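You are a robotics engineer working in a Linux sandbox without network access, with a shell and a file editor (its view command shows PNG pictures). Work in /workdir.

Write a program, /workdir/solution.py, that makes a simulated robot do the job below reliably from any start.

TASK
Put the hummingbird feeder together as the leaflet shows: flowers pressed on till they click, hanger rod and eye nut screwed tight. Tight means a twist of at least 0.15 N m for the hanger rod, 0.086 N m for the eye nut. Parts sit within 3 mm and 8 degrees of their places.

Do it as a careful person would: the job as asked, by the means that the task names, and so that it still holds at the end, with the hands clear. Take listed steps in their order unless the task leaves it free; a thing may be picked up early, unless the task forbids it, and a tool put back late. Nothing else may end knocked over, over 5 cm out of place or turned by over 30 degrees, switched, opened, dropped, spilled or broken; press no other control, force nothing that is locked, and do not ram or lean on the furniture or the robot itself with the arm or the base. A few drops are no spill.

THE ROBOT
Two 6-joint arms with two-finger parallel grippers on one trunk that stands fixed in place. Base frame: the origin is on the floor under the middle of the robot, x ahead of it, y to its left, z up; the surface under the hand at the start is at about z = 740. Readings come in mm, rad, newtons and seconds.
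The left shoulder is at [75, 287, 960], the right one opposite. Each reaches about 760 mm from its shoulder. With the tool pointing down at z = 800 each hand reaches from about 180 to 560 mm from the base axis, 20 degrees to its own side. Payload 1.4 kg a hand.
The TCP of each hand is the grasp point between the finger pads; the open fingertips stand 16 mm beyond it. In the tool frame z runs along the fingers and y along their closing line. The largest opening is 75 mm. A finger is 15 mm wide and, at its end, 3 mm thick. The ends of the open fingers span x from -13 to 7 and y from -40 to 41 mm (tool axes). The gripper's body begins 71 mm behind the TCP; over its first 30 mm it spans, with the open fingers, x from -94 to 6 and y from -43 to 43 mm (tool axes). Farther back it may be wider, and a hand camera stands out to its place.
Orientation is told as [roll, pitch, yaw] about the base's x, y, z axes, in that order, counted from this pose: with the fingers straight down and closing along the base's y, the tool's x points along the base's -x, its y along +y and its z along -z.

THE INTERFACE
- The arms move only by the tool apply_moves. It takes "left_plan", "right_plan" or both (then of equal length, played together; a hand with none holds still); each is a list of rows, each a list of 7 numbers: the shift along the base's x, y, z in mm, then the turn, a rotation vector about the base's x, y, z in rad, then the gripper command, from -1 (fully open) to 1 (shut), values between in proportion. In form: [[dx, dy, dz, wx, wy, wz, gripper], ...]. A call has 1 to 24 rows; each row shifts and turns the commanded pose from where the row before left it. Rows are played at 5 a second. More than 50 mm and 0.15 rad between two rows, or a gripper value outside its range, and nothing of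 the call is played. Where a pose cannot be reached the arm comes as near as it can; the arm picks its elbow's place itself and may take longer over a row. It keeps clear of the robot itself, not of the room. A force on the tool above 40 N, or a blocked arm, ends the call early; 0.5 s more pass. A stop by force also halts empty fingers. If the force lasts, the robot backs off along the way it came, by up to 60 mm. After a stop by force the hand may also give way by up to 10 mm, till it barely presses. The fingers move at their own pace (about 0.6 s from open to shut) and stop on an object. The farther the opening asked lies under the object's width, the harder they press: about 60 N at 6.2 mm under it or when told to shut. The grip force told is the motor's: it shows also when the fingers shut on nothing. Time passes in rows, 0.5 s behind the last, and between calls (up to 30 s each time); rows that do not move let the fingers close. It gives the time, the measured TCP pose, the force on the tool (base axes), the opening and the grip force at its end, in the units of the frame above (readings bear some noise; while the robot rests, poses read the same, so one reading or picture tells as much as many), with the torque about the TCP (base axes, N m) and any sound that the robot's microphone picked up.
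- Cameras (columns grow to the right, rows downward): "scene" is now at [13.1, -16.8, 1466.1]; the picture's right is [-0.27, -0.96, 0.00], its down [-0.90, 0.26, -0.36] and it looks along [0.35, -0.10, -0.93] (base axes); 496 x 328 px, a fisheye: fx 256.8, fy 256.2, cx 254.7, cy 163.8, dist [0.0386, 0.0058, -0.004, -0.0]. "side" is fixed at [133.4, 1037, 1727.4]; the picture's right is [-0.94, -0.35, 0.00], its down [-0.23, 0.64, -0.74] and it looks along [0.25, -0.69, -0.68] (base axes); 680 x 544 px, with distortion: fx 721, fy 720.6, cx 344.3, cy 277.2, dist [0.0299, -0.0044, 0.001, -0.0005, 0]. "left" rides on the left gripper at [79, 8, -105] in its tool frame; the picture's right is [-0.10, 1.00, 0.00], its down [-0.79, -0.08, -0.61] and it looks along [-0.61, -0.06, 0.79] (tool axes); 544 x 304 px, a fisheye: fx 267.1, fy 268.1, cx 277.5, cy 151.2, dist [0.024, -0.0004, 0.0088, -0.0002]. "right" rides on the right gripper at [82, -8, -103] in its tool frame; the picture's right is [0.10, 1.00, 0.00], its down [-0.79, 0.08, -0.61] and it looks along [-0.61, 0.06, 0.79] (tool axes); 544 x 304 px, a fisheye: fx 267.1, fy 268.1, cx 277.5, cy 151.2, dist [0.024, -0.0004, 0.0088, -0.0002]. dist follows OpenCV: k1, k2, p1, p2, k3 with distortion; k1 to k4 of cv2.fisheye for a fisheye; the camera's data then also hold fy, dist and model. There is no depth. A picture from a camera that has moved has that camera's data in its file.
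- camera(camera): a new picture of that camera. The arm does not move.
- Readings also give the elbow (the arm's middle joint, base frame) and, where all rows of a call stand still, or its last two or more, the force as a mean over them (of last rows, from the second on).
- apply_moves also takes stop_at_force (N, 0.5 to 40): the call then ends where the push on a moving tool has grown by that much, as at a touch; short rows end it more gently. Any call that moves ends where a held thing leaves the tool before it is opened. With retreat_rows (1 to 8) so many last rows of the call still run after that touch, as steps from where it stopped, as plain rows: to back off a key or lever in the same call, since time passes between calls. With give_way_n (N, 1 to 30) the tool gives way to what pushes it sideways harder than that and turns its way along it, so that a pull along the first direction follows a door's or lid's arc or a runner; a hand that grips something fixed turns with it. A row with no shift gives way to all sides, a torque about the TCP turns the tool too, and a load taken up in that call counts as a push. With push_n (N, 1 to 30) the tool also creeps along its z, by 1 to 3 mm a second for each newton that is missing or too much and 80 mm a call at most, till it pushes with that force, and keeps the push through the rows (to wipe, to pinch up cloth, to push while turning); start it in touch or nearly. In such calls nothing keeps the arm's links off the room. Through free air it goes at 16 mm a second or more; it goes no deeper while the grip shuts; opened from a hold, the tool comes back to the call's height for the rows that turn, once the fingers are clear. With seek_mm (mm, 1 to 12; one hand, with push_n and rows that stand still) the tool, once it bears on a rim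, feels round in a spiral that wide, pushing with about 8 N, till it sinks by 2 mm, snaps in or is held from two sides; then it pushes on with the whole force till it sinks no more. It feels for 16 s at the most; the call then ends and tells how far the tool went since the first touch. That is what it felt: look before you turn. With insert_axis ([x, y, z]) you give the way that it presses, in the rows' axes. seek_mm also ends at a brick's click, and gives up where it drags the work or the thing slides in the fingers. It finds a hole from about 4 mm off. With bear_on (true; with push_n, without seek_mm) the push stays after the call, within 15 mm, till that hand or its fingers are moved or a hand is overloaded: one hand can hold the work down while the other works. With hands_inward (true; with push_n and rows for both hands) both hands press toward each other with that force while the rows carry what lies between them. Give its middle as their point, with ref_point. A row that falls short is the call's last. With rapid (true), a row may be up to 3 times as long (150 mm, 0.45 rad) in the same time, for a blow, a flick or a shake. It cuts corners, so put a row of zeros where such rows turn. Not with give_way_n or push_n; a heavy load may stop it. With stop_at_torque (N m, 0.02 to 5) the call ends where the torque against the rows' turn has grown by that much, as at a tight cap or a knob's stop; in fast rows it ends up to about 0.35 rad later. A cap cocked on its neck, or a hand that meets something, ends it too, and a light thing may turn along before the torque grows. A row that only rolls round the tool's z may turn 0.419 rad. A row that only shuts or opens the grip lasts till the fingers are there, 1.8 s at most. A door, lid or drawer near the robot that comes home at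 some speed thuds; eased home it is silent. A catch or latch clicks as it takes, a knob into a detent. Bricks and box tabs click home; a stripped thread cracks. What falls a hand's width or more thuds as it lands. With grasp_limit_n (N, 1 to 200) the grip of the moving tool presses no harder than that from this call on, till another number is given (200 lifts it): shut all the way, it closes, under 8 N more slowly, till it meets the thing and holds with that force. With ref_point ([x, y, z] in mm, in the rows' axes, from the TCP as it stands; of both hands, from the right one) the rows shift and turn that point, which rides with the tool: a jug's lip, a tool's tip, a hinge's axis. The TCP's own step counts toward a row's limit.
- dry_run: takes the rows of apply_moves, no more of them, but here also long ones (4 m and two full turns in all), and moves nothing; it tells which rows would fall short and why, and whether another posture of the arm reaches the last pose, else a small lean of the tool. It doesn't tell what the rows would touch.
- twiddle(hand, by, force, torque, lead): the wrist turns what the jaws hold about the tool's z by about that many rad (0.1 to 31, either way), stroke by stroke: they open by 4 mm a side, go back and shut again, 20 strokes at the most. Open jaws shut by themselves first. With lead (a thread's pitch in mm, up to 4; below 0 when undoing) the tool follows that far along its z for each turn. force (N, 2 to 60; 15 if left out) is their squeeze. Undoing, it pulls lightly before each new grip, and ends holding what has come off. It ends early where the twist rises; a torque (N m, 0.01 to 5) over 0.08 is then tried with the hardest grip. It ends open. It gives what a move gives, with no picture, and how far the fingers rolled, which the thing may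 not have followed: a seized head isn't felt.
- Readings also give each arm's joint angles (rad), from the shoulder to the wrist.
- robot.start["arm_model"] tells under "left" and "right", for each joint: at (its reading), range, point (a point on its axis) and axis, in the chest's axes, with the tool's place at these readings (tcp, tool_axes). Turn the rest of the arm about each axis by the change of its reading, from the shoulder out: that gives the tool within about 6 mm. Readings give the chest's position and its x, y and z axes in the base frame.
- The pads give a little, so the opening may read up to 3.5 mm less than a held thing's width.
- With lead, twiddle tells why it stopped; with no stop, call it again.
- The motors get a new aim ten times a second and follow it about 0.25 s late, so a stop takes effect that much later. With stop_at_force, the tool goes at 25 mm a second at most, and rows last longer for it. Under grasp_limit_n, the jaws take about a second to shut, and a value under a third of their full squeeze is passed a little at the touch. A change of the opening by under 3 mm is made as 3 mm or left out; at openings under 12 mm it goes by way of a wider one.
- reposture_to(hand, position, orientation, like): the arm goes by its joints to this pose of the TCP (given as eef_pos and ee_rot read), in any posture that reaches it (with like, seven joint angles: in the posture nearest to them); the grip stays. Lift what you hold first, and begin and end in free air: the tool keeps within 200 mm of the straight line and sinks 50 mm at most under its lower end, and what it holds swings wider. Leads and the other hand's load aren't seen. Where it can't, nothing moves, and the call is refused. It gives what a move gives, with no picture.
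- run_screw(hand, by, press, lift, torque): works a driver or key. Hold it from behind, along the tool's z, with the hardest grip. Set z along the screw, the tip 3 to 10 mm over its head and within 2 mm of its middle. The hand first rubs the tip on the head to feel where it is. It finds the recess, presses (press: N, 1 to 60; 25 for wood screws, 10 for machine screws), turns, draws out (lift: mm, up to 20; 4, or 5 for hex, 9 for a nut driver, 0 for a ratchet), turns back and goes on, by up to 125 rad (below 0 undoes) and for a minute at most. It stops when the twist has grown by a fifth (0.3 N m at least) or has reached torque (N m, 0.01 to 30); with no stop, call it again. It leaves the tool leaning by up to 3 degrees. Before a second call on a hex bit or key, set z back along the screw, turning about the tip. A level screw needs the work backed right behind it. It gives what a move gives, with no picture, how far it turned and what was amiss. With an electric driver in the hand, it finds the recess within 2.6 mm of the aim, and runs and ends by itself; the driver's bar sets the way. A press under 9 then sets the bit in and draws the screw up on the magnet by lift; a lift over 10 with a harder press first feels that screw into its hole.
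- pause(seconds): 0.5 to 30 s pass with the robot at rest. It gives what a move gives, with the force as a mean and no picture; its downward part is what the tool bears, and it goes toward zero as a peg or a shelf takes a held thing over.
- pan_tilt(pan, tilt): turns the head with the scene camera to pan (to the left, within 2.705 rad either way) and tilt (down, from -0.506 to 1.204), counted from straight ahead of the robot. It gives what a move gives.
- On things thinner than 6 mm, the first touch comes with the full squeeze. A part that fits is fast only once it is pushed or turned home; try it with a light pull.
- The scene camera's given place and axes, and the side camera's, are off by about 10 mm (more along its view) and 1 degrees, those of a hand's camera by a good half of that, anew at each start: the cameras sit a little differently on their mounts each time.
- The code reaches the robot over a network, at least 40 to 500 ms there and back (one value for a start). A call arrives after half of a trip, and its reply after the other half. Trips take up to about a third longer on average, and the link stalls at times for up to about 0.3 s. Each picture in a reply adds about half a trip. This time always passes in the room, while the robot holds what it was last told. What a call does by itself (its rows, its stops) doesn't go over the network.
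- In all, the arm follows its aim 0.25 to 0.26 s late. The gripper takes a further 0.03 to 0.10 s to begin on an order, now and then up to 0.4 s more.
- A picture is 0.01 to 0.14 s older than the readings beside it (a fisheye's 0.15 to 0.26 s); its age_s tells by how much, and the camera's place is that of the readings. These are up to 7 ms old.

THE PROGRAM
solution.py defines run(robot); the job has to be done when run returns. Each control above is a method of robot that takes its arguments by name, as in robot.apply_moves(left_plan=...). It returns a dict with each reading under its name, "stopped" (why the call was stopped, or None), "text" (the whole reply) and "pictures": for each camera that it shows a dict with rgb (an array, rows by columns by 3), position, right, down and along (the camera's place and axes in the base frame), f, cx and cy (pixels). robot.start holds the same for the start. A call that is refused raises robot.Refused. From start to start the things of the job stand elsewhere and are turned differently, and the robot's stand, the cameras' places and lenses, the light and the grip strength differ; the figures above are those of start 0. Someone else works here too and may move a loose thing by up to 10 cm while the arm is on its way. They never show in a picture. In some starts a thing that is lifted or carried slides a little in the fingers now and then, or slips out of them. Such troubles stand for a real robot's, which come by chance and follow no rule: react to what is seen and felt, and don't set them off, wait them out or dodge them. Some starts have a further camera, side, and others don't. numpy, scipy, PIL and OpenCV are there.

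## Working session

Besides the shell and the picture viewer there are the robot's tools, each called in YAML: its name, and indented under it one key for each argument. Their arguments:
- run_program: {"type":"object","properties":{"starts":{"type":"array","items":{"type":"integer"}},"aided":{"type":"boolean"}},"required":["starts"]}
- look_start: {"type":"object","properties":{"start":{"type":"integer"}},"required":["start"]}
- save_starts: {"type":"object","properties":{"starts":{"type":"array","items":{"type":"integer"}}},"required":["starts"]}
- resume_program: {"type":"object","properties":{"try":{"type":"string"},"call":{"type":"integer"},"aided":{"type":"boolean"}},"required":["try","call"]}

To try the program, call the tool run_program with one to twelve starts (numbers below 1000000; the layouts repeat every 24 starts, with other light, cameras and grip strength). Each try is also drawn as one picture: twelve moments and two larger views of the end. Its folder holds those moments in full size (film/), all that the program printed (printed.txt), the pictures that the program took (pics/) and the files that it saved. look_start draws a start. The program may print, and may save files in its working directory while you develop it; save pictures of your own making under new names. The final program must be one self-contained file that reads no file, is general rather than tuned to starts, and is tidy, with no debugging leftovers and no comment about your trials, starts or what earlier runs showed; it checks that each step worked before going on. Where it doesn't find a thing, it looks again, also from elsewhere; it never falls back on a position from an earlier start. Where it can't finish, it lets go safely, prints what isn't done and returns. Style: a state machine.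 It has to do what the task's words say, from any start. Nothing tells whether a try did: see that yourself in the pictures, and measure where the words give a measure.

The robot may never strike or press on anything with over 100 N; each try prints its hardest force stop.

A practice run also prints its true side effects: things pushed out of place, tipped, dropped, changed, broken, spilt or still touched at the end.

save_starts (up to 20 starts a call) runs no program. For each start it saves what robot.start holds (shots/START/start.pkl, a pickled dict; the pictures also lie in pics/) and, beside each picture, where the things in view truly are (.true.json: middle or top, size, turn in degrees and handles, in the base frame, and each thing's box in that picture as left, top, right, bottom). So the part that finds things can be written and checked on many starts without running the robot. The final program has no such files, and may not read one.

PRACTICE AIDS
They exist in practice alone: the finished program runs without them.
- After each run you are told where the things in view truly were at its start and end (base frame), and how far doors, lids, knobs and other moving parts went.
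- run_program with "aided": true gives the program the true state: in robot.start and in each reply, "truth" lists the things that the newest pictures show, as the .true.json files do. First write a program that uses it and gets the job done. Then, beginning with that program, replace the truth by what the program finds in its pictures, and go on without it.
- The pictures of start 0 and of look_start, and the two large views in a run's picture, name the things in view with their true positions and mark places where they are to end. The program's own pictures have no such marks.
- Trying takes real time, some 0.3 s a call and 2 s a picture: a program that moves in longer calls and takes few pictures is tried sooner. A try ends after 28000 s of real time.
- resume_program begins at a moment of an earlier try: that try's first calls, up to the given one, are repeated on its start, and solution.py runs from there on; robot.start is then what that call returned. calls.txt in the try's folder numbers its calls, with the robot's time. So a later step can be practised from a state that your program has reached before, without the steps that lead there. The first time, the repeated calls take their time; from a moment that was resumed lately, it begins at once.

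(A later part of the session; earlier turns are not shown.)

```bash
cd /workdir && cat src/p5*.py src/p6*.py
```

```text
# ---------------------------------------------------------------- finding and following the parts

GRID = 4.0
PLANE = np.stack(np.meshgrid(np.arange(-120, 1000, GRID), np.arange(-880, 880, GRID), indexing="ij"), -1)
RESTING = np.array([1, 1, 0, 0, 0, 0])
FIRM = np.array([0, 0, 0.1, 0.002, 0.002, 0])
SPIN = np.array([0, 0, 0, 0, 0, 1])
SLIDE = np.array([2, 0.3, 3, 0.02, 0.1, 0.03])
GOOD_FIT = 0.5


def table_map(view, camera, image, height):
    """An image seen from straight above, for what lies at this height over the table; 0 where it is hidden."""
    uv = view.project(act(inv(camera), np.dstack([PLANE, np.full(PLANE.shape[:2], TABLE_Z + height)])))
    return sample(image, uv) * view.shows(uv)


def mean_over(image, mask):
    return cv2.filter2D(np.float32(image), -1, np.float32(mask) / mask.sum(), borderType=cv2.BORDER_CONSTANT)


def offsets(extent):
    steps = np.arange(-int(extent / GRID), int(extent / GRID) + 1) * GRID
    return np.stack(np.meshgrid(steps, steps, indexing="ij"), -1)


def band(inner, outer):
    distance = np.linalg.norm(offsets(outer), axis=-1)
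    return (distance >= inner) & (distance <= outer)


class Sight:
    """Turns pictures into knowledge of the world."""

    def __init__(self, world):
        self.world = world
        self.disproved = []
        self.table_colour = dict.fromkeys(("scene", *SIDES), np.log([103.0, 148.0, 147.0]))

    def view(self, name, picture, opening=None):
        view = View(picture, self.table_colour[name])
        view.name, self.table_colour[name] = name, view.table_colour
        if name not in SIDES:
            view.told = pose(np.array([picture[axis] for axis in ("right", "down", "along")]).T, picture["position"])
            self.world.P[World.HEAD, World.HEAD] += np.diag([1.0] * 3 + [0.002 ** 2] * 3)
        elif opening is not None:
            hide_hand(view, inv(self.world.chains[name].mount()), opening)
        return view

    def locate_camera(self, view, opening):
        """Finds the camera's place on the hand from the empty fingers."""
        world, side = self.world, view.name
        still = np.zeros((6, len(world.P)))
        mount = world.chains[side].mount(), world.rows(world.mount_slot(side), np.eye(6))
        T, H = world.relative(mount, (pose(), still))
        fit = Fit(view, lambda now: finger_outline(view, now, opening), T, H @ world.P @ H.T)
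        if fit.score > GOOD_FIT:
            world.absorb(H, fit.info, fit.pull)
        return fit.score > GOOD_FIT

    def around(self, camera, body, T):
        """The solids of the other parts that may overlap this one in the picture."""
        centre, solids = act(T, body.kind.middle), []
        for other in self.world.known():
            M = inv(camera) @ self.world.pose(other)
            middle = act(M, other.kind.middle)
            room = body.kind.span / norm(centre) + other.kind.span / norm(middle)
            if other is not body and norm(unit(middle) - unit(centre)) < 1.3 * room:
                solids += placed(other.shape(norm(middle) < 330), M)
        return solids

    def fit(self, view, camera, body, T, covariance):
        distance = norm(act(T, body.kind.middle))
        spacing = max(2 * distance / view.focal[0], body.kind.radius / 14)
        shape, others = body.shape(distance < 330 or body.kind is not FLOWER), self.around(camera, body, T)
        return Fit(view, lambda now: outline(view, shape, now, others, spacing), T, covariance)

    def observe(self, view, body, doubt=None):
        """Fits a part near where it is expected, with this further doubt, and learns from it if it is there.

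        Returns True if it is, False if it is plainly not, and None if the picture can't tell.
        """
        world = self.world
        camera = world.camera_frame(view)
        T, H = world.relative(camera, world.body_frame(body))
        further = np.zeros((6, 6)) if doubt is None else H @ doubt
        fit = self.fit(view, camera[0], body, T, H @ world.P @ H.T + further @ further.T)
        distance = norm(act(T, body.kind.middle))
        plain = distance < 330 and fit.count > 25
        if fit.score < GOOD_FIT or fit.surprise > 5.5:
            return False if plain else None
        world.absorb_fit(H, fit, doubt)
        body.sure |= plain
        if body.turn_matters and not body.turn_known and distance < (230 if body.kind is FLOWER else 380):
            self.find_turn(view, body)
        return True

    def find_turn(self, view, body):
        """Tries all turns of a part's spokes, pegs or petals against the picture."""
        kind, camera = body.kind, self.world.camera_frame(view)[0]
        T = inv(camera) @ self.world.pose(body)
        pixel = norm(T[:3, 3]) / view.focal[0]
        count = int(kind.period * 0.75 * kind.radius / (1.6 * pixel)) + 3
        details = [lathe for lathe in kind.full if norm(lathe.T[:2, 3]) > 1]
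        others = self.around(camera, body, T) + placed([lathe for lathe in kind.full if lathe not in details], T)
        scores = np.zeros(count)
        for k in range(count):
            turned = T @ pose(rot_z(kind.period * k / count))
            line = outline(view, details, turned, others, 2.5 * pixel)
            if len(line.points) > 15:
                offset, clear = find_edges(view, line, view.project(act(turned, line.points)), 1.6)
                scores[k] = np.mean(clear * np.exp(-0.5 * offset ** 2))
        if scores.max() > max(0.1, 1.6 * np.median(scores)):
            body.T = body.T @ pose(rot_z(kind.period * scores.argmax() / count))
            body.turn_known = True
            self.world.blur(self.world.doubt([body], SPIN * kind.period / count, axes=body.T[:3, :3]))
            self.observe(view, body)

    def track(self, view, first=()):
        """Follows the given parts and the others that are near enough; returns those that were seen."""
        world = self.world
        eye = inv(world.camera_frame(view)[0])
        sizes = {}
        for body in world.known():
            middle = act(eye @ world.pose(body), body.kind.middle)
            size = view.focal[0] * body.kind.span / norm(middle)
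            inside = (abs(view.project(middle) - view.size / 2) < view.size / 2 + size).all()
            if inside and (body in first or not body.buried and (size > 11 or view.name not in SIDES)):
                sizes[body] = size * (1 + body.sure) * (1 + 2 * (body in first))
        return [body for body in sorted(sizes, key=sizes.get, reverse=True) if self.follow(view, body)]

    def follow(self, view, body, spreads=(1.0, 9.0)):
        """Finds a part again though it may have slid in the fingers or been pushed; a loose one may get lost."""
        world = self.world
        if body.hand:
            return self.observe(view, body, world.doubt([body], SLIDE, pivot=np.zeros(3)))
        group = [other for other in world.known() if other.fitted] if body.fitted else [body]
        lying = abs(body.T[2, 2]) < 0.5
        if lying and not body.sure and norm(world.camera_frame(view)[0][:3, 3] - body.T[:3, 3]) < 300:
            body.lost = True
            self.search(view, [body])
            body.lost = False
        for spread in spreads:
            seen = self.observe(view, body, world.doubt(group, spread * (RESTING + SPIN * (0.03 if lying else 0.01))))
            if seen is not False:
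                return seen
        if not body.fitted:
            body.lost = True
            if not body.sure:
                self.disproved.append(act(body.T, body.kind.middle)[:2])
        return False

    def seeds(self, view, camera, body):
        """Places on the table, within the arms' reach, that have this part's colour and size."""
        kind = body.kind
        height = 12 if kind.radius < 30 else min(20, 0.6 * kind.height)
        own, wood, ground = (table_map(view, camera, image, height) for image in (
            view.colour[kind.colour], view.colour[WOOD], view.colour[TABLE] + view.glare * (kind.colour != WHITE)))
        patch = band(66, 96) if kind is RING else band(0, 0.9 * min(kind.radius, 13 if kind is NUT else 99))
        rim = band(1.2 * kind.radius + 4, 1.2 * kind.radius + 24)
        match = (mean_over(own, patch) - 0.6 * mean_over(own, rim)) * (mean_over(ground + wood, rim) > 0.35)
        if kind.colour in (YELLOW, BRASS):
            on_wood = mean_over(wood, band(12, 24))
            match *= (on_wood > 0.25) if body.socketed else (on_wood < 0.25) & (mean_over(wood, patch) < 0.12)
        match *= np.hypot(PLANE[..., 0] - 60, abs(PLANE[..., 1]) - 300) < 840
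        peaks = (match > 0.12) & (match == cv2.dilate(match, np.uint8(band(0, max(22, kind.radius)))))
        return PLANE[peaks][np.argsort(-match[peaks])[:10]]

    def guess(self, view, camera, body, spot, rest, turn):
        """The score and pose of a part if it lies in this way at about this spot."""
        kind, eye = body.kind, inv(camera)
        tilt, height = kind.rests[rest]
        R = rot_z(turn) @ rot_x(tilt)
        core = R @ UP * 12
        T = eye @ pose(R, [spot[0] - core[0], spot[1] - core[1], TABLE_Z + height + 5 * body.socketed])
        H = self.world.camera_frame(view)[1][2]
        G = both(eye[:3, :3]) @ lever(-core) * [5, 5, 0.5 + math.sqrt(H @ self.world.P @ H), 0.01, 0.01, 0.2]
        fit = self.fit(view, camera, body, T, G @ G.T)
        T = nudged(T, fit.step)
        covered, brightness = overlap(view, body.shape(), T, self.around(camera, body, T), kind)
        score = (fit.score * min(1, fit.count / 14) + covered) / 2
        if kind is FLOWER:
            score *= np.clip(1.15 + 2 * brightness, 0.55, 1)
        seen = camera @ T
        R = rot_z(rotvec(seen[:3, :3] @ R.T)[2]) @ R
        return score, pose(R, [*seen[:2, 3], TABLE_Z + height + 5 * body.socketed]), rest

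    def options(self, view, camera, body, any_rest):
        """The likely poses of a lost part in the picture, each with its score."""
        kind = body.kind
        body.turn_known = kind is NUT
        ways = [(rest, k * PI / 6) for rest in (range(len(kind.rests)) if any_rest else [body.rest])
                for k in range(12 if abs(math.sin(kind.rests[rest][0])) > 0.5 else 6 if kind is NUT else 1)]
        for spot in self.seeds(view, camera, body):
            near = norm(camera[:3, 3] - [*spot, TABLE_Z]) < 380
            if not self.taken(camera, spot, kind) and (near or all(norm(spot - s) > 25 for s in self.disproved)):
                score, T, rest = max((self.guess(view, camera, body, spot, *way) for way in ways), key=lambda g: g[0])
                if score > (0.6 if kind is GUARD else 0.5 if near or kind.colour != BRASS else 0.33):
                    yield score, T, rest, kind

    def search(self, view, bodies, any_rest=False):
        """Looks all over the picture for lost parts, the least mistakable first; returns those that were found."""
        found = []
        for kinds in ((DISH,), (RING, COVER, GUARD, MOAT), (ROD,), (FLOWER, NUT)):
            camera = self.world.camera_frame(view)[0]
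            wanted = {body.kind: body for body in bodies if body.kind in kinds}.values()
            options = [option for body in wanted for option in self.options(view, camera, body, any_rest)]
            for _, T, rest, kind in sorted(options, key=lambda option: -option[0]):
                body = next((b for b in bodies if b.kind is kind and b.lost), None)
                if body and not self.taken(camera, act(T, kind.middle)[:2], kind):
                    self.adopt(view, body, T, rest)
                    found.append(body)
        return found

    def adopt(self, view, body, T, rest):
        world = self.world
        world.place(body, T, 25 * RESTING + FIRM)
        body.rest, body.sure, body.turn_known = rest, False, body.kind is NUT
        if abs(T[2, 2]) < 0.5 or body.kind is NUT:
            world.blur(world.doubt([body], [0, 0, 0.3, 0.01, 0.01, 0.2]))
            world.blur(world.doubt([body], 0.1 * SPIN, axes=T[:3, :3]))
        seen, H = world.relative(world.camera_frame(view), world.body_frame(body))
        world.require(skew(unit(seen[:3, 3])) @ H[:3], np.zeros(3), norm(seen[:3, 3]) / view.focal[0])
        self.observe(view, body)

    def taken(self, camera, spot, kind):
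        """Whether a known part stands at this spot or covers it in the picture."""
        sight_line = np.linspace([*spot, TABLE_Z + 12], camera[:3, 3], 200)
        for other in self.world.known():
            T = self.world.pose(other)
            gap = norm(act(T, other.kind.middle)[:2] - spot)
            if not other.hand and gap < max(22, 0.8 * min(kind.radius, other.kind.radius) + 0.5 * other.kind.radius):
                return True
            if other.kind.colour in (kind.colour, BRASS) and other.kind.distance(act(inv(T), sight_line)).min() < 4:
                return True
        return False


# ---------------------------------------------------------------- what stands in the way

LEAFLET_SLOPE = 1.1
ROOMY = 12.0


def hand_spheres(side, opening):
    """Spheres (x, y, z, radius) that cover the hand, in the tool's frame."""
    spheres = []
    for z in (16.4, 12, 7, 1, -6, -14, -24, -34, -45, -58):
        back = np.interp(-z, [-16.6, -3.6, 71], [-3.9, -15.3, -83.4])
        thickness = np.interp(-z, [-16, 11.6, 43], [2.8, 7.2, 19.3])
        spheres += [[x, sign * (opening / 2 + y), z, 0] for x in np.linspace(back, 7.3, int((7.3 - back) / (8 - z / 5)) + 2)
                    for y in (0, thickness) for sign in (-1, 1)]
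    spheres += [[x, y, -86, 15] for x in np.linspace(-79, -9, 5) for y in np.linspace(-28, 28, 4)]
    spheres += [[x, y, z, 3] for x in (-94, -44, 6) for y in (-43, 0, 43) for z in (-71, -101)]
    beside = 8 * SIDES[side]
    return np.array(spheres + [[-44, 0, -125, 45], [-44, 0, -170, 45], [10, 0, -120, 25], [45, 0, -125, 20],
                               [84, beside, -132, 22], [79, beside, -105, 8]], float)


def forearm_points(side, q):
    """Points along the forearm and wrist for a stack of joint angles."""
    pitch = q[:, 1] + q[:, 2] - PI / 2
    elbow = 20 + 41j + 264j * np.exp(-1j * q[:, 1])
    wrist = elbow + (245 + 60j) * np.exp(-1j * pitch)
    points = np.c_[np.linspace(elbow, wrist, 6, axis=1), wrist - 40j * np.exp(-1j * (pitch + q[:, 3] - PI / 2))]
    swing = -SIDES[side] * q[:, :1]
    return arm_base(side) + np.stack([points.real * np.cos(swing), points.real * np.sin(swing), points.imag], -1)


def box_distance(points, low, high):
    outside = np.maximum(np.subtract(low, points), points - high)
    return np.linalg.norm(np.maximum(outside, 0), axis=-1) + np.minimum(outside.max(-1), 0)


class Room:
    """The table, the leaflet and the rod's block as the head has seen them, and the clearance from all things."""

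    def __init__(self, world, views):
        self.world = world
        cameras = [world.camera_frame(view)[0] for view in views]

        def merged(image, height=0):
            total, count = (sum(table_map(view, camera, pick(view), height) for view, camera in zip(views, cameras))
                            for pick in (image, lambda view: 1 - view.blind))
            return total / np.maximum(count, 1e-3)

        table = merged(lambda view: view.colour[TABLE])
        self.inset = self.find_table(table)
        self.leaflet = self.find_leaflet(merged(lambda view: view.colour[WHITE]) - table)
        self.block = self.find_block(merged(lambda view: view.colour[WOOD], 13))

    @staticmethod
    def find_table(table):
        """A map of how far each place lies inside the table's edge."""
        patches = cv2.morphologyEx(np.uint8(table > 0.5), cv2.MORPH_OPEN, np.uint8(band(0, 20)))
        contour = max(cv2.findContours(patches, cv2.RETR_EXTERNAL, cv2.CHAIN_APPROX_SIMPLE)[0], key=cv2.contourArea)
        top = cv2.fillConvexPoly(np.zeros_like(patches), cv2.convexHull(contour), 1)
        return GRID * cv2.distanceTransform(top, cv2.DIST_L2, 3)

    @staticmethod
    def find_leaflet(paper):
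        """The pose of the middle of the leaflet's lower edge, with x pointing behind it."""
        best = -np.inf, None
        for turn in np.arange(-1.2, 1.21, 0.03):
            depth, along = np.moveaxis(offsets(270) @ rot_z(turn)[:2, :2], -1, 0)
            patches = ((abs(depth - 18) < 16) & (abs(along) < 208), (abs(depth + 18) < 16) & (abs(along) < 208),
                       (abs(depth - 12) < 12) & (abs(abs(along) - 240) < 22))
            mask = sum(weight * patch / patch.sum() for weight, patch in zip((1, -0.6, -0.4), patches))
            match = cv2.filter2D(np.float32(paper), -1, np.float32(mask), borderType=cv2.BORDER_CONSTANT)
            match *= np.linalg.norm(PLANE, axis=-1) > 450
            if match.max() > best[0]:
                best = match.max(), pose(rot_z(turn), [*PLANE.reshape(-1, 2)[match.argmax()], TABLE_Z])
        return best[1]

    def find_block(self, wood):
        """The pose of the block in which the rod stands."""
        rod = next((body for body in self.world.known() if body.socketed), None)
        if rod is None:
            return None
        reach = PLANE - rod.T[:2, 3]
        weight = (wood > 0.5) & (abs(np.linalg.norm(reach, axis=-1) - 60) < 28)
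        way = rot_z(azimuth(reach[weight].sum(0)))
        return pose(way, [*(rod.T[:2, 3] + 30 * way[:2, 0]), TABLE_Z])

    def inside_table(self, spots):
        return sample(self.inset, (np.asarray(spots) - PLANE[0, 0])[..., ::-1] / GRID)

    def furniture_gap(self, points):
        """How far points lie outside the margins round the leaflet, the block and the robot's own stand."""
        x, y, z = np.moveaxis(act(inv(self.leaflet), points), -1, 0)
        face = z * math.cos(LEAFLET_SLOPE) - x * math.sin(LEAFLET_SLOPE)
        gap = np.minimum(np.max([face, abs(y) - 212, z - 270, x - 200], 0) - 8,
                         box_distance(points, [-100, -435, 0], [172, 435, 862]) - 8)
        if self.block is not None:
            gap = np.minimum(gap, box_distance(act(inv(self.block), points), [-55, -25, 0], [55, 25, 13]) - 2)
        return gap

    def gap(self, points, radii, ignore=()):
        """For each row of spheres, how far they stay outside the margins round the furniture and the parts."""
        gaps = (self.furniture_gap(points) - radii).min(-1)
        for body in self.world.bodies:
            if (body.sure or not body.lost) and not body.hand and body not in ignore:
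                local = act(inv(body.T), points)
                near = (np.linalg.norm(local - body.kind.middle, axis=-1) - radii).min(-1) < body.kind.span + 45
                margin = 2 if body.sure else 8
                gaps[near] = np.minimum(gaps[near], (body.kind.distance(local[near]) - radii).min(-1) - margin)
        return gaps

    def clearance(self, side, tools, opening, load=None, ignore=(), over_table=False):
        """The least gap of the hand, the arm and the load for each of a stack of tool poses."""
        spheres = hand_spheres(side, opening)
        if load is not None:
            spheres = np.vstack([spheres, np.pad(act(load.T, load.kind.cloud()), ((0, 0), (0, 1)))])
        points = spheres[:, :3] @ tools[:, :3, :3].transpose(0, 2, 1) + tools[:, None, :3, 3]
        links = forearm_points(side, np.nan_to_num(self.world.chains[side].joints(tools, exact=False)))
        points, radii = np.hstack([points, links]), np.r_[spheres[:, 3], np.full(links.shape[1], 45)]
        gaps = self.gap(points, radii, ignore)
        return np.minimum(gaps, (points[..., 2] - radii).min(-1) - TABLE_Z) if over_table else gaps

    def route(self, side, goal, opening, load=None):
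        """Joint angles by which the arm gets to the goal, keeping low where that is clear."""
        chain, best = self.world.chains[side], None
        for rise, radius in itertools.product((0, 800, 840, 880, 930, 980, 1040), (800, 480, 330)):
            ends = [self.raised(side, q, rise, radius) for q in (chain.q, goal)]
            path = np.array([chain.q, *ends, goal])
            legs = [np.linspace(a, b, int(abs(b - a).max() / 0.06) + 2)[1:] for a, b in zip(path, path[1:])]
            tools = np.array([chain.tool(q, exact=False) for q in np.vstack(legs)])
            gaps = self.clearance(side, tools, opening, load, over_table=True)
            steps = np.linalg.norm(np.diff(tools[:, :3, 3], axis=0, prepend=tools[:1, :3, 3]), axis=1) + 2
            crowding = steps @ np.maximum(2 * ROOMY - gaps, 0) ** 2 / 40
            cost = steps.sum() + crowding + 500 * max(0, min(3, gaps[0], gaps[-1]) - gaps.min())
            if best is None or cost < best[0]:
                best = cost, path[1:], gaps.min() - min(0, gaps[0], gaps[-1])
            if crowding < 25 and cost == best[0]:
                break
        if best[2] < -3:
            raise Trouble(f"the {side} arm finds no clear way")
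        return best[1]

    def raised(self, side, q, height, radius):
        """The joint angles with the tool lifted to at least this height and drawn in to at most this radius."""
        T = forward(side, q)[0]
        out = (T[:3, 3] - arm_base(side)) * [1, 1, 0]
        for further in range(0, 200, 25):
            inward = unit(out) * (max(0, norm(out) - radius) + further)
            lifted = inverse(side, shifted(T, UP * max(0, height - T[2, 3]) - inward))
            if slack(lifted) > -1e-3:
                return lifted
        return q
```

```bash
cd /workdir && cat src/p7*.py src/p8*.py
```

```text
# ---------------------------------------------------------------- moving the arms

TRAIL = np.array([5, 22, 17, 11, 11, 11]) * 1e-3      # how far friction lets each joint trail its command
SCATTER = np.array([1.5, 3, 4, 3, 1.8, 2]) * 1e-3
STIFFNESS = np.array([80, 80, 80, 10, 10, 10]) * 1e3  # N mm / rad
SUBSETS = [np.flatnonzero(bits) for bits in itertools.product((0, 1), repeat=6)][1:]
FULL_OPENING = 75.0
STALE_ROWS = 180


class Arm:
    """Commands one soft arm so that its joints, rather than its commands, end where they are wanted."""

    def __init__(self, rig, side):
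        self.rig, self.side, self.chain = rig, side, rig.world.chains[side]
        self.trail = np.array([-TRAIL, TRAIL])
        self.way = np.zeros(6)
        self.span = FULL_OPENING
        self.squeeze = None
        self.sync(self.q, exact=False)

    @property
    def q(self):
        return self.chain.q

    @property
    def opening(self):
        return self.rig.reading[self.side + "_gripper_width"]

    def tool(self):
        return self.chain.tool()

    def sync(self, aim, exact):
        self.aim, self.command = aim.copy(), forward(self.side, aim)[0]
        self.rows = 0 if exact else STALE_ROWS

    def refresh(self):
        """The robot's own command creeps off the one that is kept here, so it is set anew from time to time."""
        if self.rows >= STALE_ROWS:
            self.reposture(np.clip(self.aim, Q_LOW + 0.01, Q_HIGH - 0.01))

    def reposture(self, q):
        """Goes to these joint angles by the robot's own means, after which the command is known exactly."""
        T = forward(self.side, q)[0]
        R = T[:3, :3] @ DOWN
        angles = [math.atan2(R[2, 1], R[2, 2]), -math.asin(R[2, 0]), azimuth(R[:, 0])]
        reply = self.rig.call("reposture_to", hand=self.side, position=T[:3, 3].tolist(), orientation=angles,
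                              like=np.insert(q, 2, 0).tolist())
        self.sync(self.q if reply["stopped"] else q, exact=not reply["stopped"])

    def strides(self, a, b):
        """The fewest rows, as a fraction, in which the tool gets from one set of joint angles to another."""
        step = forward(self.side, (a + b) / 2)[1] @ (b - a)
        return max(norm(step[:3]) / 46, norm(step[3:]) / 0.14, abs(b - a).max() / 0.16)

    def play(self, aims, **options):
        """Plays joint commands as rows. The robot rounds rows, so they are rounded here and the rest is carried on."""
        rows = []
        for aim in aims:
            for part in np.linspace(self.aim, aim, int(self.strides(self.aim, aim)) + 2)[1:]:
                step = difference(forward(self.side, part)[0], self.command)
                step = np.r_[step[:3].round(1), step[3:].round(3)]
                self.command, self.aim = nudged(self.command, step), part
                rows.append([*step.tolist(), round(1 - 2 * self.span / FULL_OPENING, 3)])
        self.rows += len(rows)
        for first in range(0, len(rows), 24):
            reply = self.rig.call("apply_moves", **{self.side + "_plan": rows[first:first + 24]}, **options)
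            if reply["stopped"]:
                self.sync(self.q, exact=False)
                raise Trouble(f"the {self.side} arm was stopped: {reply['stopped']}")

    def set_fingers(self, span, squeeze=None):
        self.span = float(np.clip(span, 0, FULL_OPENING))
        self.play([self.aim] * 4, **({"grasp_limit_n": squeeze} if squeeze else {}))

    def allowance(self, way):
        return self.trail.mean(0) + way * (self.trail[1] - self.trail[0]) / 2

    def learn(self, before, way):
        """Learns the friction from the joints that have just moved in free air."""
        for j in np.flatnonzero((abs(way) > 0.99) & ((self.q - before) * way > 0.002)):
            end = int(way[j] > 0)
            miss = np.clip(self.aim[j] - self.q[j] - self.trail[end, j], -0.012, 0.012)
            self.trail[end, j] += 0.6 * miss
            self.trail[1 - end, j] += 0.3 * miss
        half = np.clip((self.trail[1] - self.trail[0]) / 2, 0.6 * TRAIL, 1.6 * TRAIL)
        self.trail = np.clip(self.trail.mean(0), -0.03, 0.03) + np.outer([-1, 1], half)

    def follow(self, goals, pace=0.7, force=None, free=True):
        """Goes through these joint angles, easing in and out, and pushes with the given force on top."""
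        points = np.array([self.q, *goals])
        marks = np.cumsum([0] + [self.strides(a, b) + 1e-6 for a, b in zip(points, points[1:])])
        calls = int(marks[-1] / pace / 18) + 1
        speeds = np.minimum(1, (np.arange(int(marks[-1] / calls / pace) + 4) + 1) / 3)
        speeds *= np.minimum(1, np.arange(len(speeds), 0, -1) ** 1.3 / 6)
        for call in range(calls):
            before = last = self.q
            aims = []
            for mark in (call + np.cumsum(speeds) / speeds.sum()) * marks[-1] / calls:
                goal = np.array([np.interp(mark, marks, column) for column in points.T])
                self.way = np.clip(self.way + (goal - last) / 0.002, -1, 1)
                aims.append(goal + self.allowance(self.way) + self.effort(goal, force))
                last = goal
            self.play(aims + aims[-1:])
            if free and force is None:
                self.learn(before, self.way)

    def effort(self, q, force):
        """The joint commands, beyond q, with which the TCP pushes with this force."""
        return 0 if force is None else forward(self.side, q)[1][:3].T @ force / STIFFNESS

    def push(self, q, force):
        """Changes the push at these joint angles smoothly to this force."""
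        end = q + self.effort(q, force)
        self.play([*np.linspace(self.aim, end, 5)[1:], end])

    def trace(self, tools, pace, **options):
        goals = np.array([self.chain.joints(T) for T in tools])
        if slack(goals).min() < -0.02:
            raise Trouble(f"the {self.side} arm can't reach all along its way")
        self.follow(np.clip(goals, Q_LOW, Q_HIGH), pace, **options)

    def glide(self, T, pace=0.25, **options):
        """Moves the tool along a straight line."""
        start = self.tool()
        step = difference(T, start)
        count = int(max(norm(step[:3]) / 12, norm(step[3:]) / 0.08)) + 1
        self.trace([nudged(start, step * (k + 1) / count) for k in range(count)], pace, **options)

    def swivel(self, T, axis, start, end, **options):
        """Takes the tool through the poses that T has when turned about an upright axis from one angle to another."""
        angles = np.linspace(start, end, int(abs(end - start) / 0.1) + 2)[1:]
        self.trace([pose(rot_z(angle), axis) @ shifted(T, -axis) for angle in angles], 0.85, **options)

    def twist(self):
        """The torque against a clockwise turn, the wrist's own friction included."""
        return self.rig.reading[self.side + "_moment"][2]

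    def trim(self, error, point, tolerance):
        """Takes out a small error in the pose of a point on the tool, with as few joints as will do it."""
        T, J = forward(self.side, self.q)
        J = np.linalg.solve(tolerance, lever(point - self.tool()[:3, 3]) @ J)
        error, best = np.linalg.solve(tolerance, error), None
        for joints in SUBSETS:
            A = J[:, joints]
            turn = np.linalg.solve(A.T @ A + 20 * np.eye(len(joints)), A.T @ error)
            cost = norm(error - A @ turn) ** 2 + norm(A * SCATTER[joints]) ** 2
            if best is None or cost < best[0]:
                best = cost, joints, turn
        _, joints, turn = best
        before, change = self.q, np.zeros(6)
        change[joints] = turn
        self.way = np.sign(change)
        aim = before + change + self.allowance(self.way)
        self.play([aim + self.way * np.clip(0.006 - abs(change) / 2, 0, 1), aim, aim])
        self.learn(before, self.way)
        stuck = (self.q - before) * self.way < 0.0008
        self.trail += 0.0015 * np.array([np.minimum(self.way, 0), np.maximum(self.way, 0)]) * stuck

    def settle(self, goal, point, tolerance, tries=6):
        """Trims the tool's pose till a point on it, given in the tool's frame, is as near its goal as asked."""
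        for allowed in [1] * tries + [2] * 4:
            at = self.tool() @ pose(t=point)
            error = difference(goal @ pose(t=point), at)
            if abs(np.linalg.solve(tolerance, error)).max() < allowed:
                break
            self.trim(error, at[:3, 3], tolerance)

    def dip_way(self, point):
        """How a point on the tool moves, for each mm that it sinks, when only the shoulder turns."""
        T, J = forward(self.side, self.q + self.chain.offsets(self.q))
        way = lever(T[:3, :3] @ point)[:3] @ J[:, 1]
        return way / -way[2], -1 / way[2]

    def dip(self, point, depth):
        """Lowers the hand by the shoulder alone, so that friction keeps the other joints just where they are."""
        self.way = np.array([0, 1.0, 0, 0, 0, 0])
        start = self.q + self.allowance(self.way)
        end = start + self.way * depth * self.dip_way(point)[1]
        self.play([*np.linspace(start, end, int(depth / 1.5) + 2), end])


class Rig:
    """The robot, with all that it has learnt from its readings and pictures."""

    def __init__(self, robot):
        self.robot, self.reading = robot, robot.start
        self.clicked = False
        self.world = World(robot.start)
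        self.sight = Sight(self.world)
        self.arms = {side: Arm(self, side) for side in SIDES}

    def call(self, control, **arguments):
        self.reading = getattr(self.robot, control)(**arguments)
        self.clicked |= bool(re.search("heard:.*(snap|click)", self.reading["text"]))
        for side in SIDES:
            self.world.follow(side, joints_read(side, self.reading))
        return self.reading

    def picture(self, name, masked=True):
        picture = self.robot.camera(camera=name)["pictures"][name]
        return self.sight.view(name, picture, self.arms[name].opening if masked and name in SIDES else None)


# ---------------------------------------------------------------- choosing grasps and places

AROUND = np.arange(36) * PI / 18
SITE_RADIUS = 96.0
WOUND_BACK = 1.75


def stacked(R, t):
    T = np.zeros((len(R), 4, 4))
    T[:, :3, :3], T[:, :3, 3], T[:, 3, 3] = R, t, 1
    return T


def turns(about, angles):
    return np.array([about(angle) for angle in angles])


def strain(q):
    """How awkward joint angles are; infinite where they can't be had."""
    room = slack(q)
    cost = 0.25 * q[..., 5] ** 2 + 0.6 * (q[..., 4] - PI / 2) ** 2 + 30 * np.maximum(0.25 - room, 0) ** 2
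    return np.where(room > 0, cost, np.inf)


def cheapest(costs, further, limit=600):
    """The index with the least sum of its cost and its further cost, which is reckoned only as far as needed."""
    order = np.argsort(costs)[:min(limit, np.isfinite(costs).sum())]
    best, least = None, np.inf
    for first in range(0, len(order), 40):
        batch = order[first:first + 40]
        if costs[batch[0]] >= least:
            break
        totals = costs[batch] + further(batch)
        if totals.min() < least:
            best, least = batch[totals.argmin()], totals.min()
    return best, least


def tightness(gaps):
    return np.where(gaps > 0, 2 * np.maximum(1 - gaps / ROOMY, 0) ** 2, np.inf)


def way_out(R):
    """The direction in which a tool of this orientation leaves a part on the table."""
    return unit(UP - R[..., 2])


def rest_up(kind, rest, R):
    """Which way is up, in the tool's frame, when a part that is held with the orientation R lies in this rest."""
    tilt, axis = kind.rests[rest][0], R[..., 2]
    return math.cos(tilt) * axis + math.sin(tilt) * unit(axis * axis[..., 2:] - UP)


def next_rest(body):
    """The rest on the way to standing upright: a part that is upside down is first laid on its side."""
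    tilts = [tilt for tilt, _ in body.kind.rests]
    return len(tilts) - 1 if tilts[body.rest] > 3 else 0


def hand_gaps(kind, T, tools, spheres):
    """How far the hand's spheres stay off a part at pose T, for each of a stack of tool poses."""
    local = inv(T) @ tools
    return (kind.distance(spheres[:, :3] @ local[:, :3, :3].transpose(0, 2, 1) + local[:, None, :3, 3]) - spheres[:, 3]).min(1)


def backed_off(kind, T, tools, spheres):
    """A stack of tool poses, each drawn back till the open hand is clear of the part."""
    R = tools[:, :3, :3]
    tools = stacked(R, tools[:, :3, 3] + 40 * way_out(R))
    for _ in range(5):
        tools[:, :3, 3] += 10 * way_out(R) * (hand_gaps(kind, T, tools, spheres) < 16)[:, None]
    return tools


class Grasp:
    """A tool orientation at one of a part's holds, which follows the part as more is learnt of its pose."""

    def __init__(self, side, kind, hold, R, T, opening, cost):
        self.side, self.kind, self.hold, self.R, self.opening, self.cost = side, kind, hold, R, opening, cost
        self.heading = self.heading_at(T)

    def heading_at(self, T):
        if self.hold.closing is not None:
            return azimuth(T[:3, :3] @ self.hold.closing)
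        return azimuth(T[:3, 2]) if abs(T[2, 2]) < 0.5 else 0.0

    def tool(self, T):
        R = rot_z(self.heading_at(T) - self.heading) @ self.R
        return pose(R, act(T, self.hold.point) - R @ self.hold.in_tool)

    def hover(self, T, tool=None):
        tool = self.tool(T) if tool is None else tool
        return backed_off(self.kind, T, tool[None], hand_spheres(self.side, self.opening))[0]


class Planner:
    def __init__(self, world, room):
        self.world, self.room = world, room
        self.site = None
        self.failed = []

    def joints(self, side, tools):
        return self.world.chains[side].joints(tools, exact=False)

    def grasp(self, body, sides, rest=None, T=None, like=None):
        """The best grasp of a part, or None: for fitting it, or else for setting it down in the given rest."""
        T = body.T if T is None else T
        grasps = [self.grasp_at(body, T, side, hold, rest, like) for side in sides for hold in HOLDS[body.kind]
                  if rest is not None or hold.for_fitting]
        return min(filter(None, grasps), key=lambda grasp: grasp.cost, default=None)

    def grasp_at(self, body, T, side, hold, rest, like):
        kind, lying = body.kind, abs(T[2, 2]) < 0.5
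        if hold.closing is None and not lying:
            closings, slants, rolls = AROUND, np.zeros(1), np.array([0, -0.25, 0.25, -0.5, 0.5])
        else:
            way = np.cross(T[:3, 2], UP) if hold.closing is None else T[:3, :3] @ hold.closing
            if abs(way[2]) > 0.3:
                return None
            closings, rolls = azimuth(way) + np.array([0, PI]), np.zeros(1)
            slants = np.linspace(-1, 1, 7) * hold.slant if hold.slant and rest == body.rest else np.zeros(1)
        tilts = np.arange(-20, 24) * 0.05
        if rest is None:
            tilts, rolls = np.zeros(1), np.zeros(1)
        elif len(closings) > 2:
            tilts = np.r_[-0.7, -0.5, -0.3, -0.15, 0:0.7:0.1, 0.7:1.16:0.05]
        grid = np.stack(np.meshgrid(closings, slants, tilts, rolls, indexing="ij"), -1).reshape(-1, 4)
        R = (turns(rot_z, np.add.outer(closings, slants).ravel() - PI / 2)[:, None, None]
             @ turns(rot_y, -tilts)[:, None] @ turns(rot_z, rolls) @ DOWN).reshape(-1, 3, 3)
        tools = stacked(R, act(T, hold.point) - R @ hold.in_tool)
        above = stacked(R, tools[:, :3, 3] + 45 * way_out(R))
        costs = (np.maximum(strain(self.joints(side, tools)), strain(self.joints(side, above)))
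                 + 4 * abs(grid[:, 1]) + 3 * grid[:, 2] ** 2 + 12 * abs(grid[:, 3]) + 0.4 * (not hold.for_fitting))
        if like is not None:
            costs += np.minimum(1.5, 3 * np.linalg.norm(R - like.R, axis=(1, 2))) + (hold is not like.hold)
        for failed in self.failed:
            if failed.hold is hold and failed.side == side:
                costs += 1.5 * np.exp(-((R - failed.R) ** 2).sum((1, 2)) / 0.2)
        snug = hold.width + 3 + 16 * hold.slant * (len(slants) > 1)
        opening = snug + 11
        spheres, tight = hand_spheres(side, opening), hand_spheres(side, snug)
        fingertip = spheres[:, 2] > 0

        def over_table(heights):
            heights = heights - spheres[:, 3]
            return np.where(heights[:, fingertip].min(1) > (0 if hold.low else 2), heights[:, ~fingertip].min(1) - 2, -1)

        def further(batch):
            own = np.minimum(hand_gaps(kind, T, tools[batch], spheres), hand_gaps(kind, T, tools[batch], tight))
            reached = slack(self.joints(side, backed_off(kind, T, tools[batch], spheres))) > 0
            gaps = [over_table(R[batch, 2] @ spheres[:, :3].T + tools[batch, 2, 3:] - TABLE_Z)]
            if rest not in (None, body.rest):
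                local = inv(T) @ tools[batch]
                held = local[:, :3, :3].transpose(0, 2, 1)
                up = rest_up(kind, rest, held)
                origin = -np.einsum("nij,nj->ni", held, local[:, :3, 3])
                gaps.append(over_table(up @ spheres[:, :3].T - (up * origin).sum(1)[:, None] + kind.rests[rest][1]))
            gaps += [self.room.clearance(side, poses, opening, ignore=[body])
                     for poses in (tools[batch], (tools[batch] + above[batch]) / 2, above[batch])]
            return np.where((own > 0.4) & reached, tightness(np.min(gaps, 0)), np.inf)

        best, cost = cheapest(costs, further)
        return None if best is None else Grasp(side, kind, hold, R[best], T, opening, cost)

    def fitting_turn(self, side, held, places, opening, ignore, screwed, headings=AROUND):
        """The best orientation of the tool for holding a part upright at all these places, or None."""
        R = turns(rot_z, headings) @ turn_onto(DOWN @ held[:3, 2], UP) @ DOWN
        tools = [stacked(R, place - R @ held[:3, 3]) for place in places]
        joints = [self.joints(side, poses) for poses in tools]
        costs = np.max([strain(q) for q in joints], 0)
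        if screwed:
            if np.isnan(joints).any():
                return None
            costs = np.where(np.isfinite(costs), abs(SIDES[side] * joints[0][:, 5] - WOUND_BACK), np.inf)
        best, _ = cheapest(costs, lambda batch: tightness(np.min(
            [self.room.clearance(side, poses[batch], opening, ignore=ignore) for poses in tools], 0)))
        return None if best is None else R[best]

    def choose_site(self, dish):
        """Where to build: within reach of both hands, with as little as possible to clear away."""
        spots = np.vstack([dish.T[:2, 3], np.mgrid[290:470:10, -200:201:10].reshape(2, -1).T])
        left, right = (np.linalg.norm(spots - arm_base(side)[:2], axis=1) for side in SIDES)
        costs = (np.maximum(left - 425, 0) / 8 + np.maximum(right - 450, 0) / 20 + (left + right) / 400
                 + np.maximum(110 - self.room.inside_table(spots), 0) / 5 + np.maximum(300 - spots[:, 0], 0) / 20
                 + 0.8 * (np.arange(len(spots)) > 0))
        costs += np.maximum(60 - self.room.furniture_gap(np.c_[spots, np.full(len(spots), TABLE_Z)]) + SITE_RADIUS / 2, 0) / 10
        for body in self.world.known():
            if body is not dish:
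                spare = self.spare(body, spots)
                costs += (spare < 8) * (1 + body.kind.radius / 200) + 0.2 * np.clip(1 - spare / 30, 0, 1)
        self.site = spots[costs.argmin()]

    @staticmethod
    def spare(body, site):
        """By how much a loose part stays clear of the room that building takes."""
        needed = DISH.radius + 4 if body.kind is RING else SITE_RADIUS + (6 if body.kind is COVER else 20)
        return np.linalg.norm(site - act(body.T, body.kind.middle)[:2], axis=-1) - body.kind.radius - needed

    def resting(self, body, up, rest):
        """The tool's pose, but for its heading, when the held part rests on the table with its middle over the origin."""
        R = turn_onto(DOWN @ up, UP) @ DOWN
        middle = R @ act(body.T, body.kind.middle)
        return pose(R, [-middle[0], -middle[1], TABLE_Z + body.kind.rests[rest][1] - (R @ body.T[:3, 3])[2]])

    def berth(self, body, up, rest, opening, taker, spot=None):
        """A spot and a heading at which to set the held part down, handy for the arm that takes it next."""
        side, kind = body.hand, body.kind
        spots = np.mgrid[210:620:20, -700:701:20].reshape(2, -1).T if spot is None else np.array([spot])
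        costs = np.linalg.norm(spots - self.world.pose(body)[:2, 3], axis=1) / 400
        if spot is None:
            extent = kind.radius if rest == 0 else kind.span
            ground = np.c_[spots, np.full(len(spots), TABLE_Z + 8)]
            gaps = [self.room.furniture_gap(ground) - 20, self.room.inside_table(spots) - 20,
                    np.linalg.norm(spots - self.site, axis=1) - SITE_RADIUS - 25]
            gaps += [np.linalg.norm(spots - act(other.T, other.kind.middle)[:2], axis=1) - other.kind.span
                     for other in self.world.bodies if other.T is not None and not other.hand]
            gaps = np.min(gaps, 0) - extent
            reach = np.linalg.norm(spots - arm_base(taker)[:2], axis=1)
            costs += np.where(gaps > 10, 2 * np.maximum(1 - gaps / 70, 0) ** 2, np.inf)
            costs += np.maximum(abs(reach - (430 if rest else 380)) - 60, 0) / 20
        resting = self.resting(body, up, rest)
        headings = turns(rot_z, AROUND)
        R = np.tile(headings @ resting[:3, :3], (len(spots), 1, 1))
        tools = stacked(R, (np.pad(spots, ((0, 0), (0, 1)))[:, None] + headings @ resting[:3, 3]).reshape(-1, 3))
        above = stacked(R, tools[:, :3, 3] + 50 * way_out(R))
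        costs = np.repeat(costs, len(AROUND)) + np.maximum(strain(self.joints(side, tools)), strain(self.joints(side, above)))
        if 1 < kind.rests[rest][0] < 2:
            outward = unit(np.repeat(spots - arm_base(taker)[:2], len(AROUND), 0))
            costs += 2 * (1 + (unit((R @ body.T[:3, 2])[:, :2]) * outward).sum(1))
        best, _ = cheapest(costs, lambda batch: tightness(np.minimum(
            self.room.clearance(side, tools[batch], opening, body), self.room.clearance(side, above[batch], opening))), 2000)
        if best is None:
            raise Trouble(f"no place to set the {kind.name} down")
        return spots[best // len(AROUND)], R[best]
```

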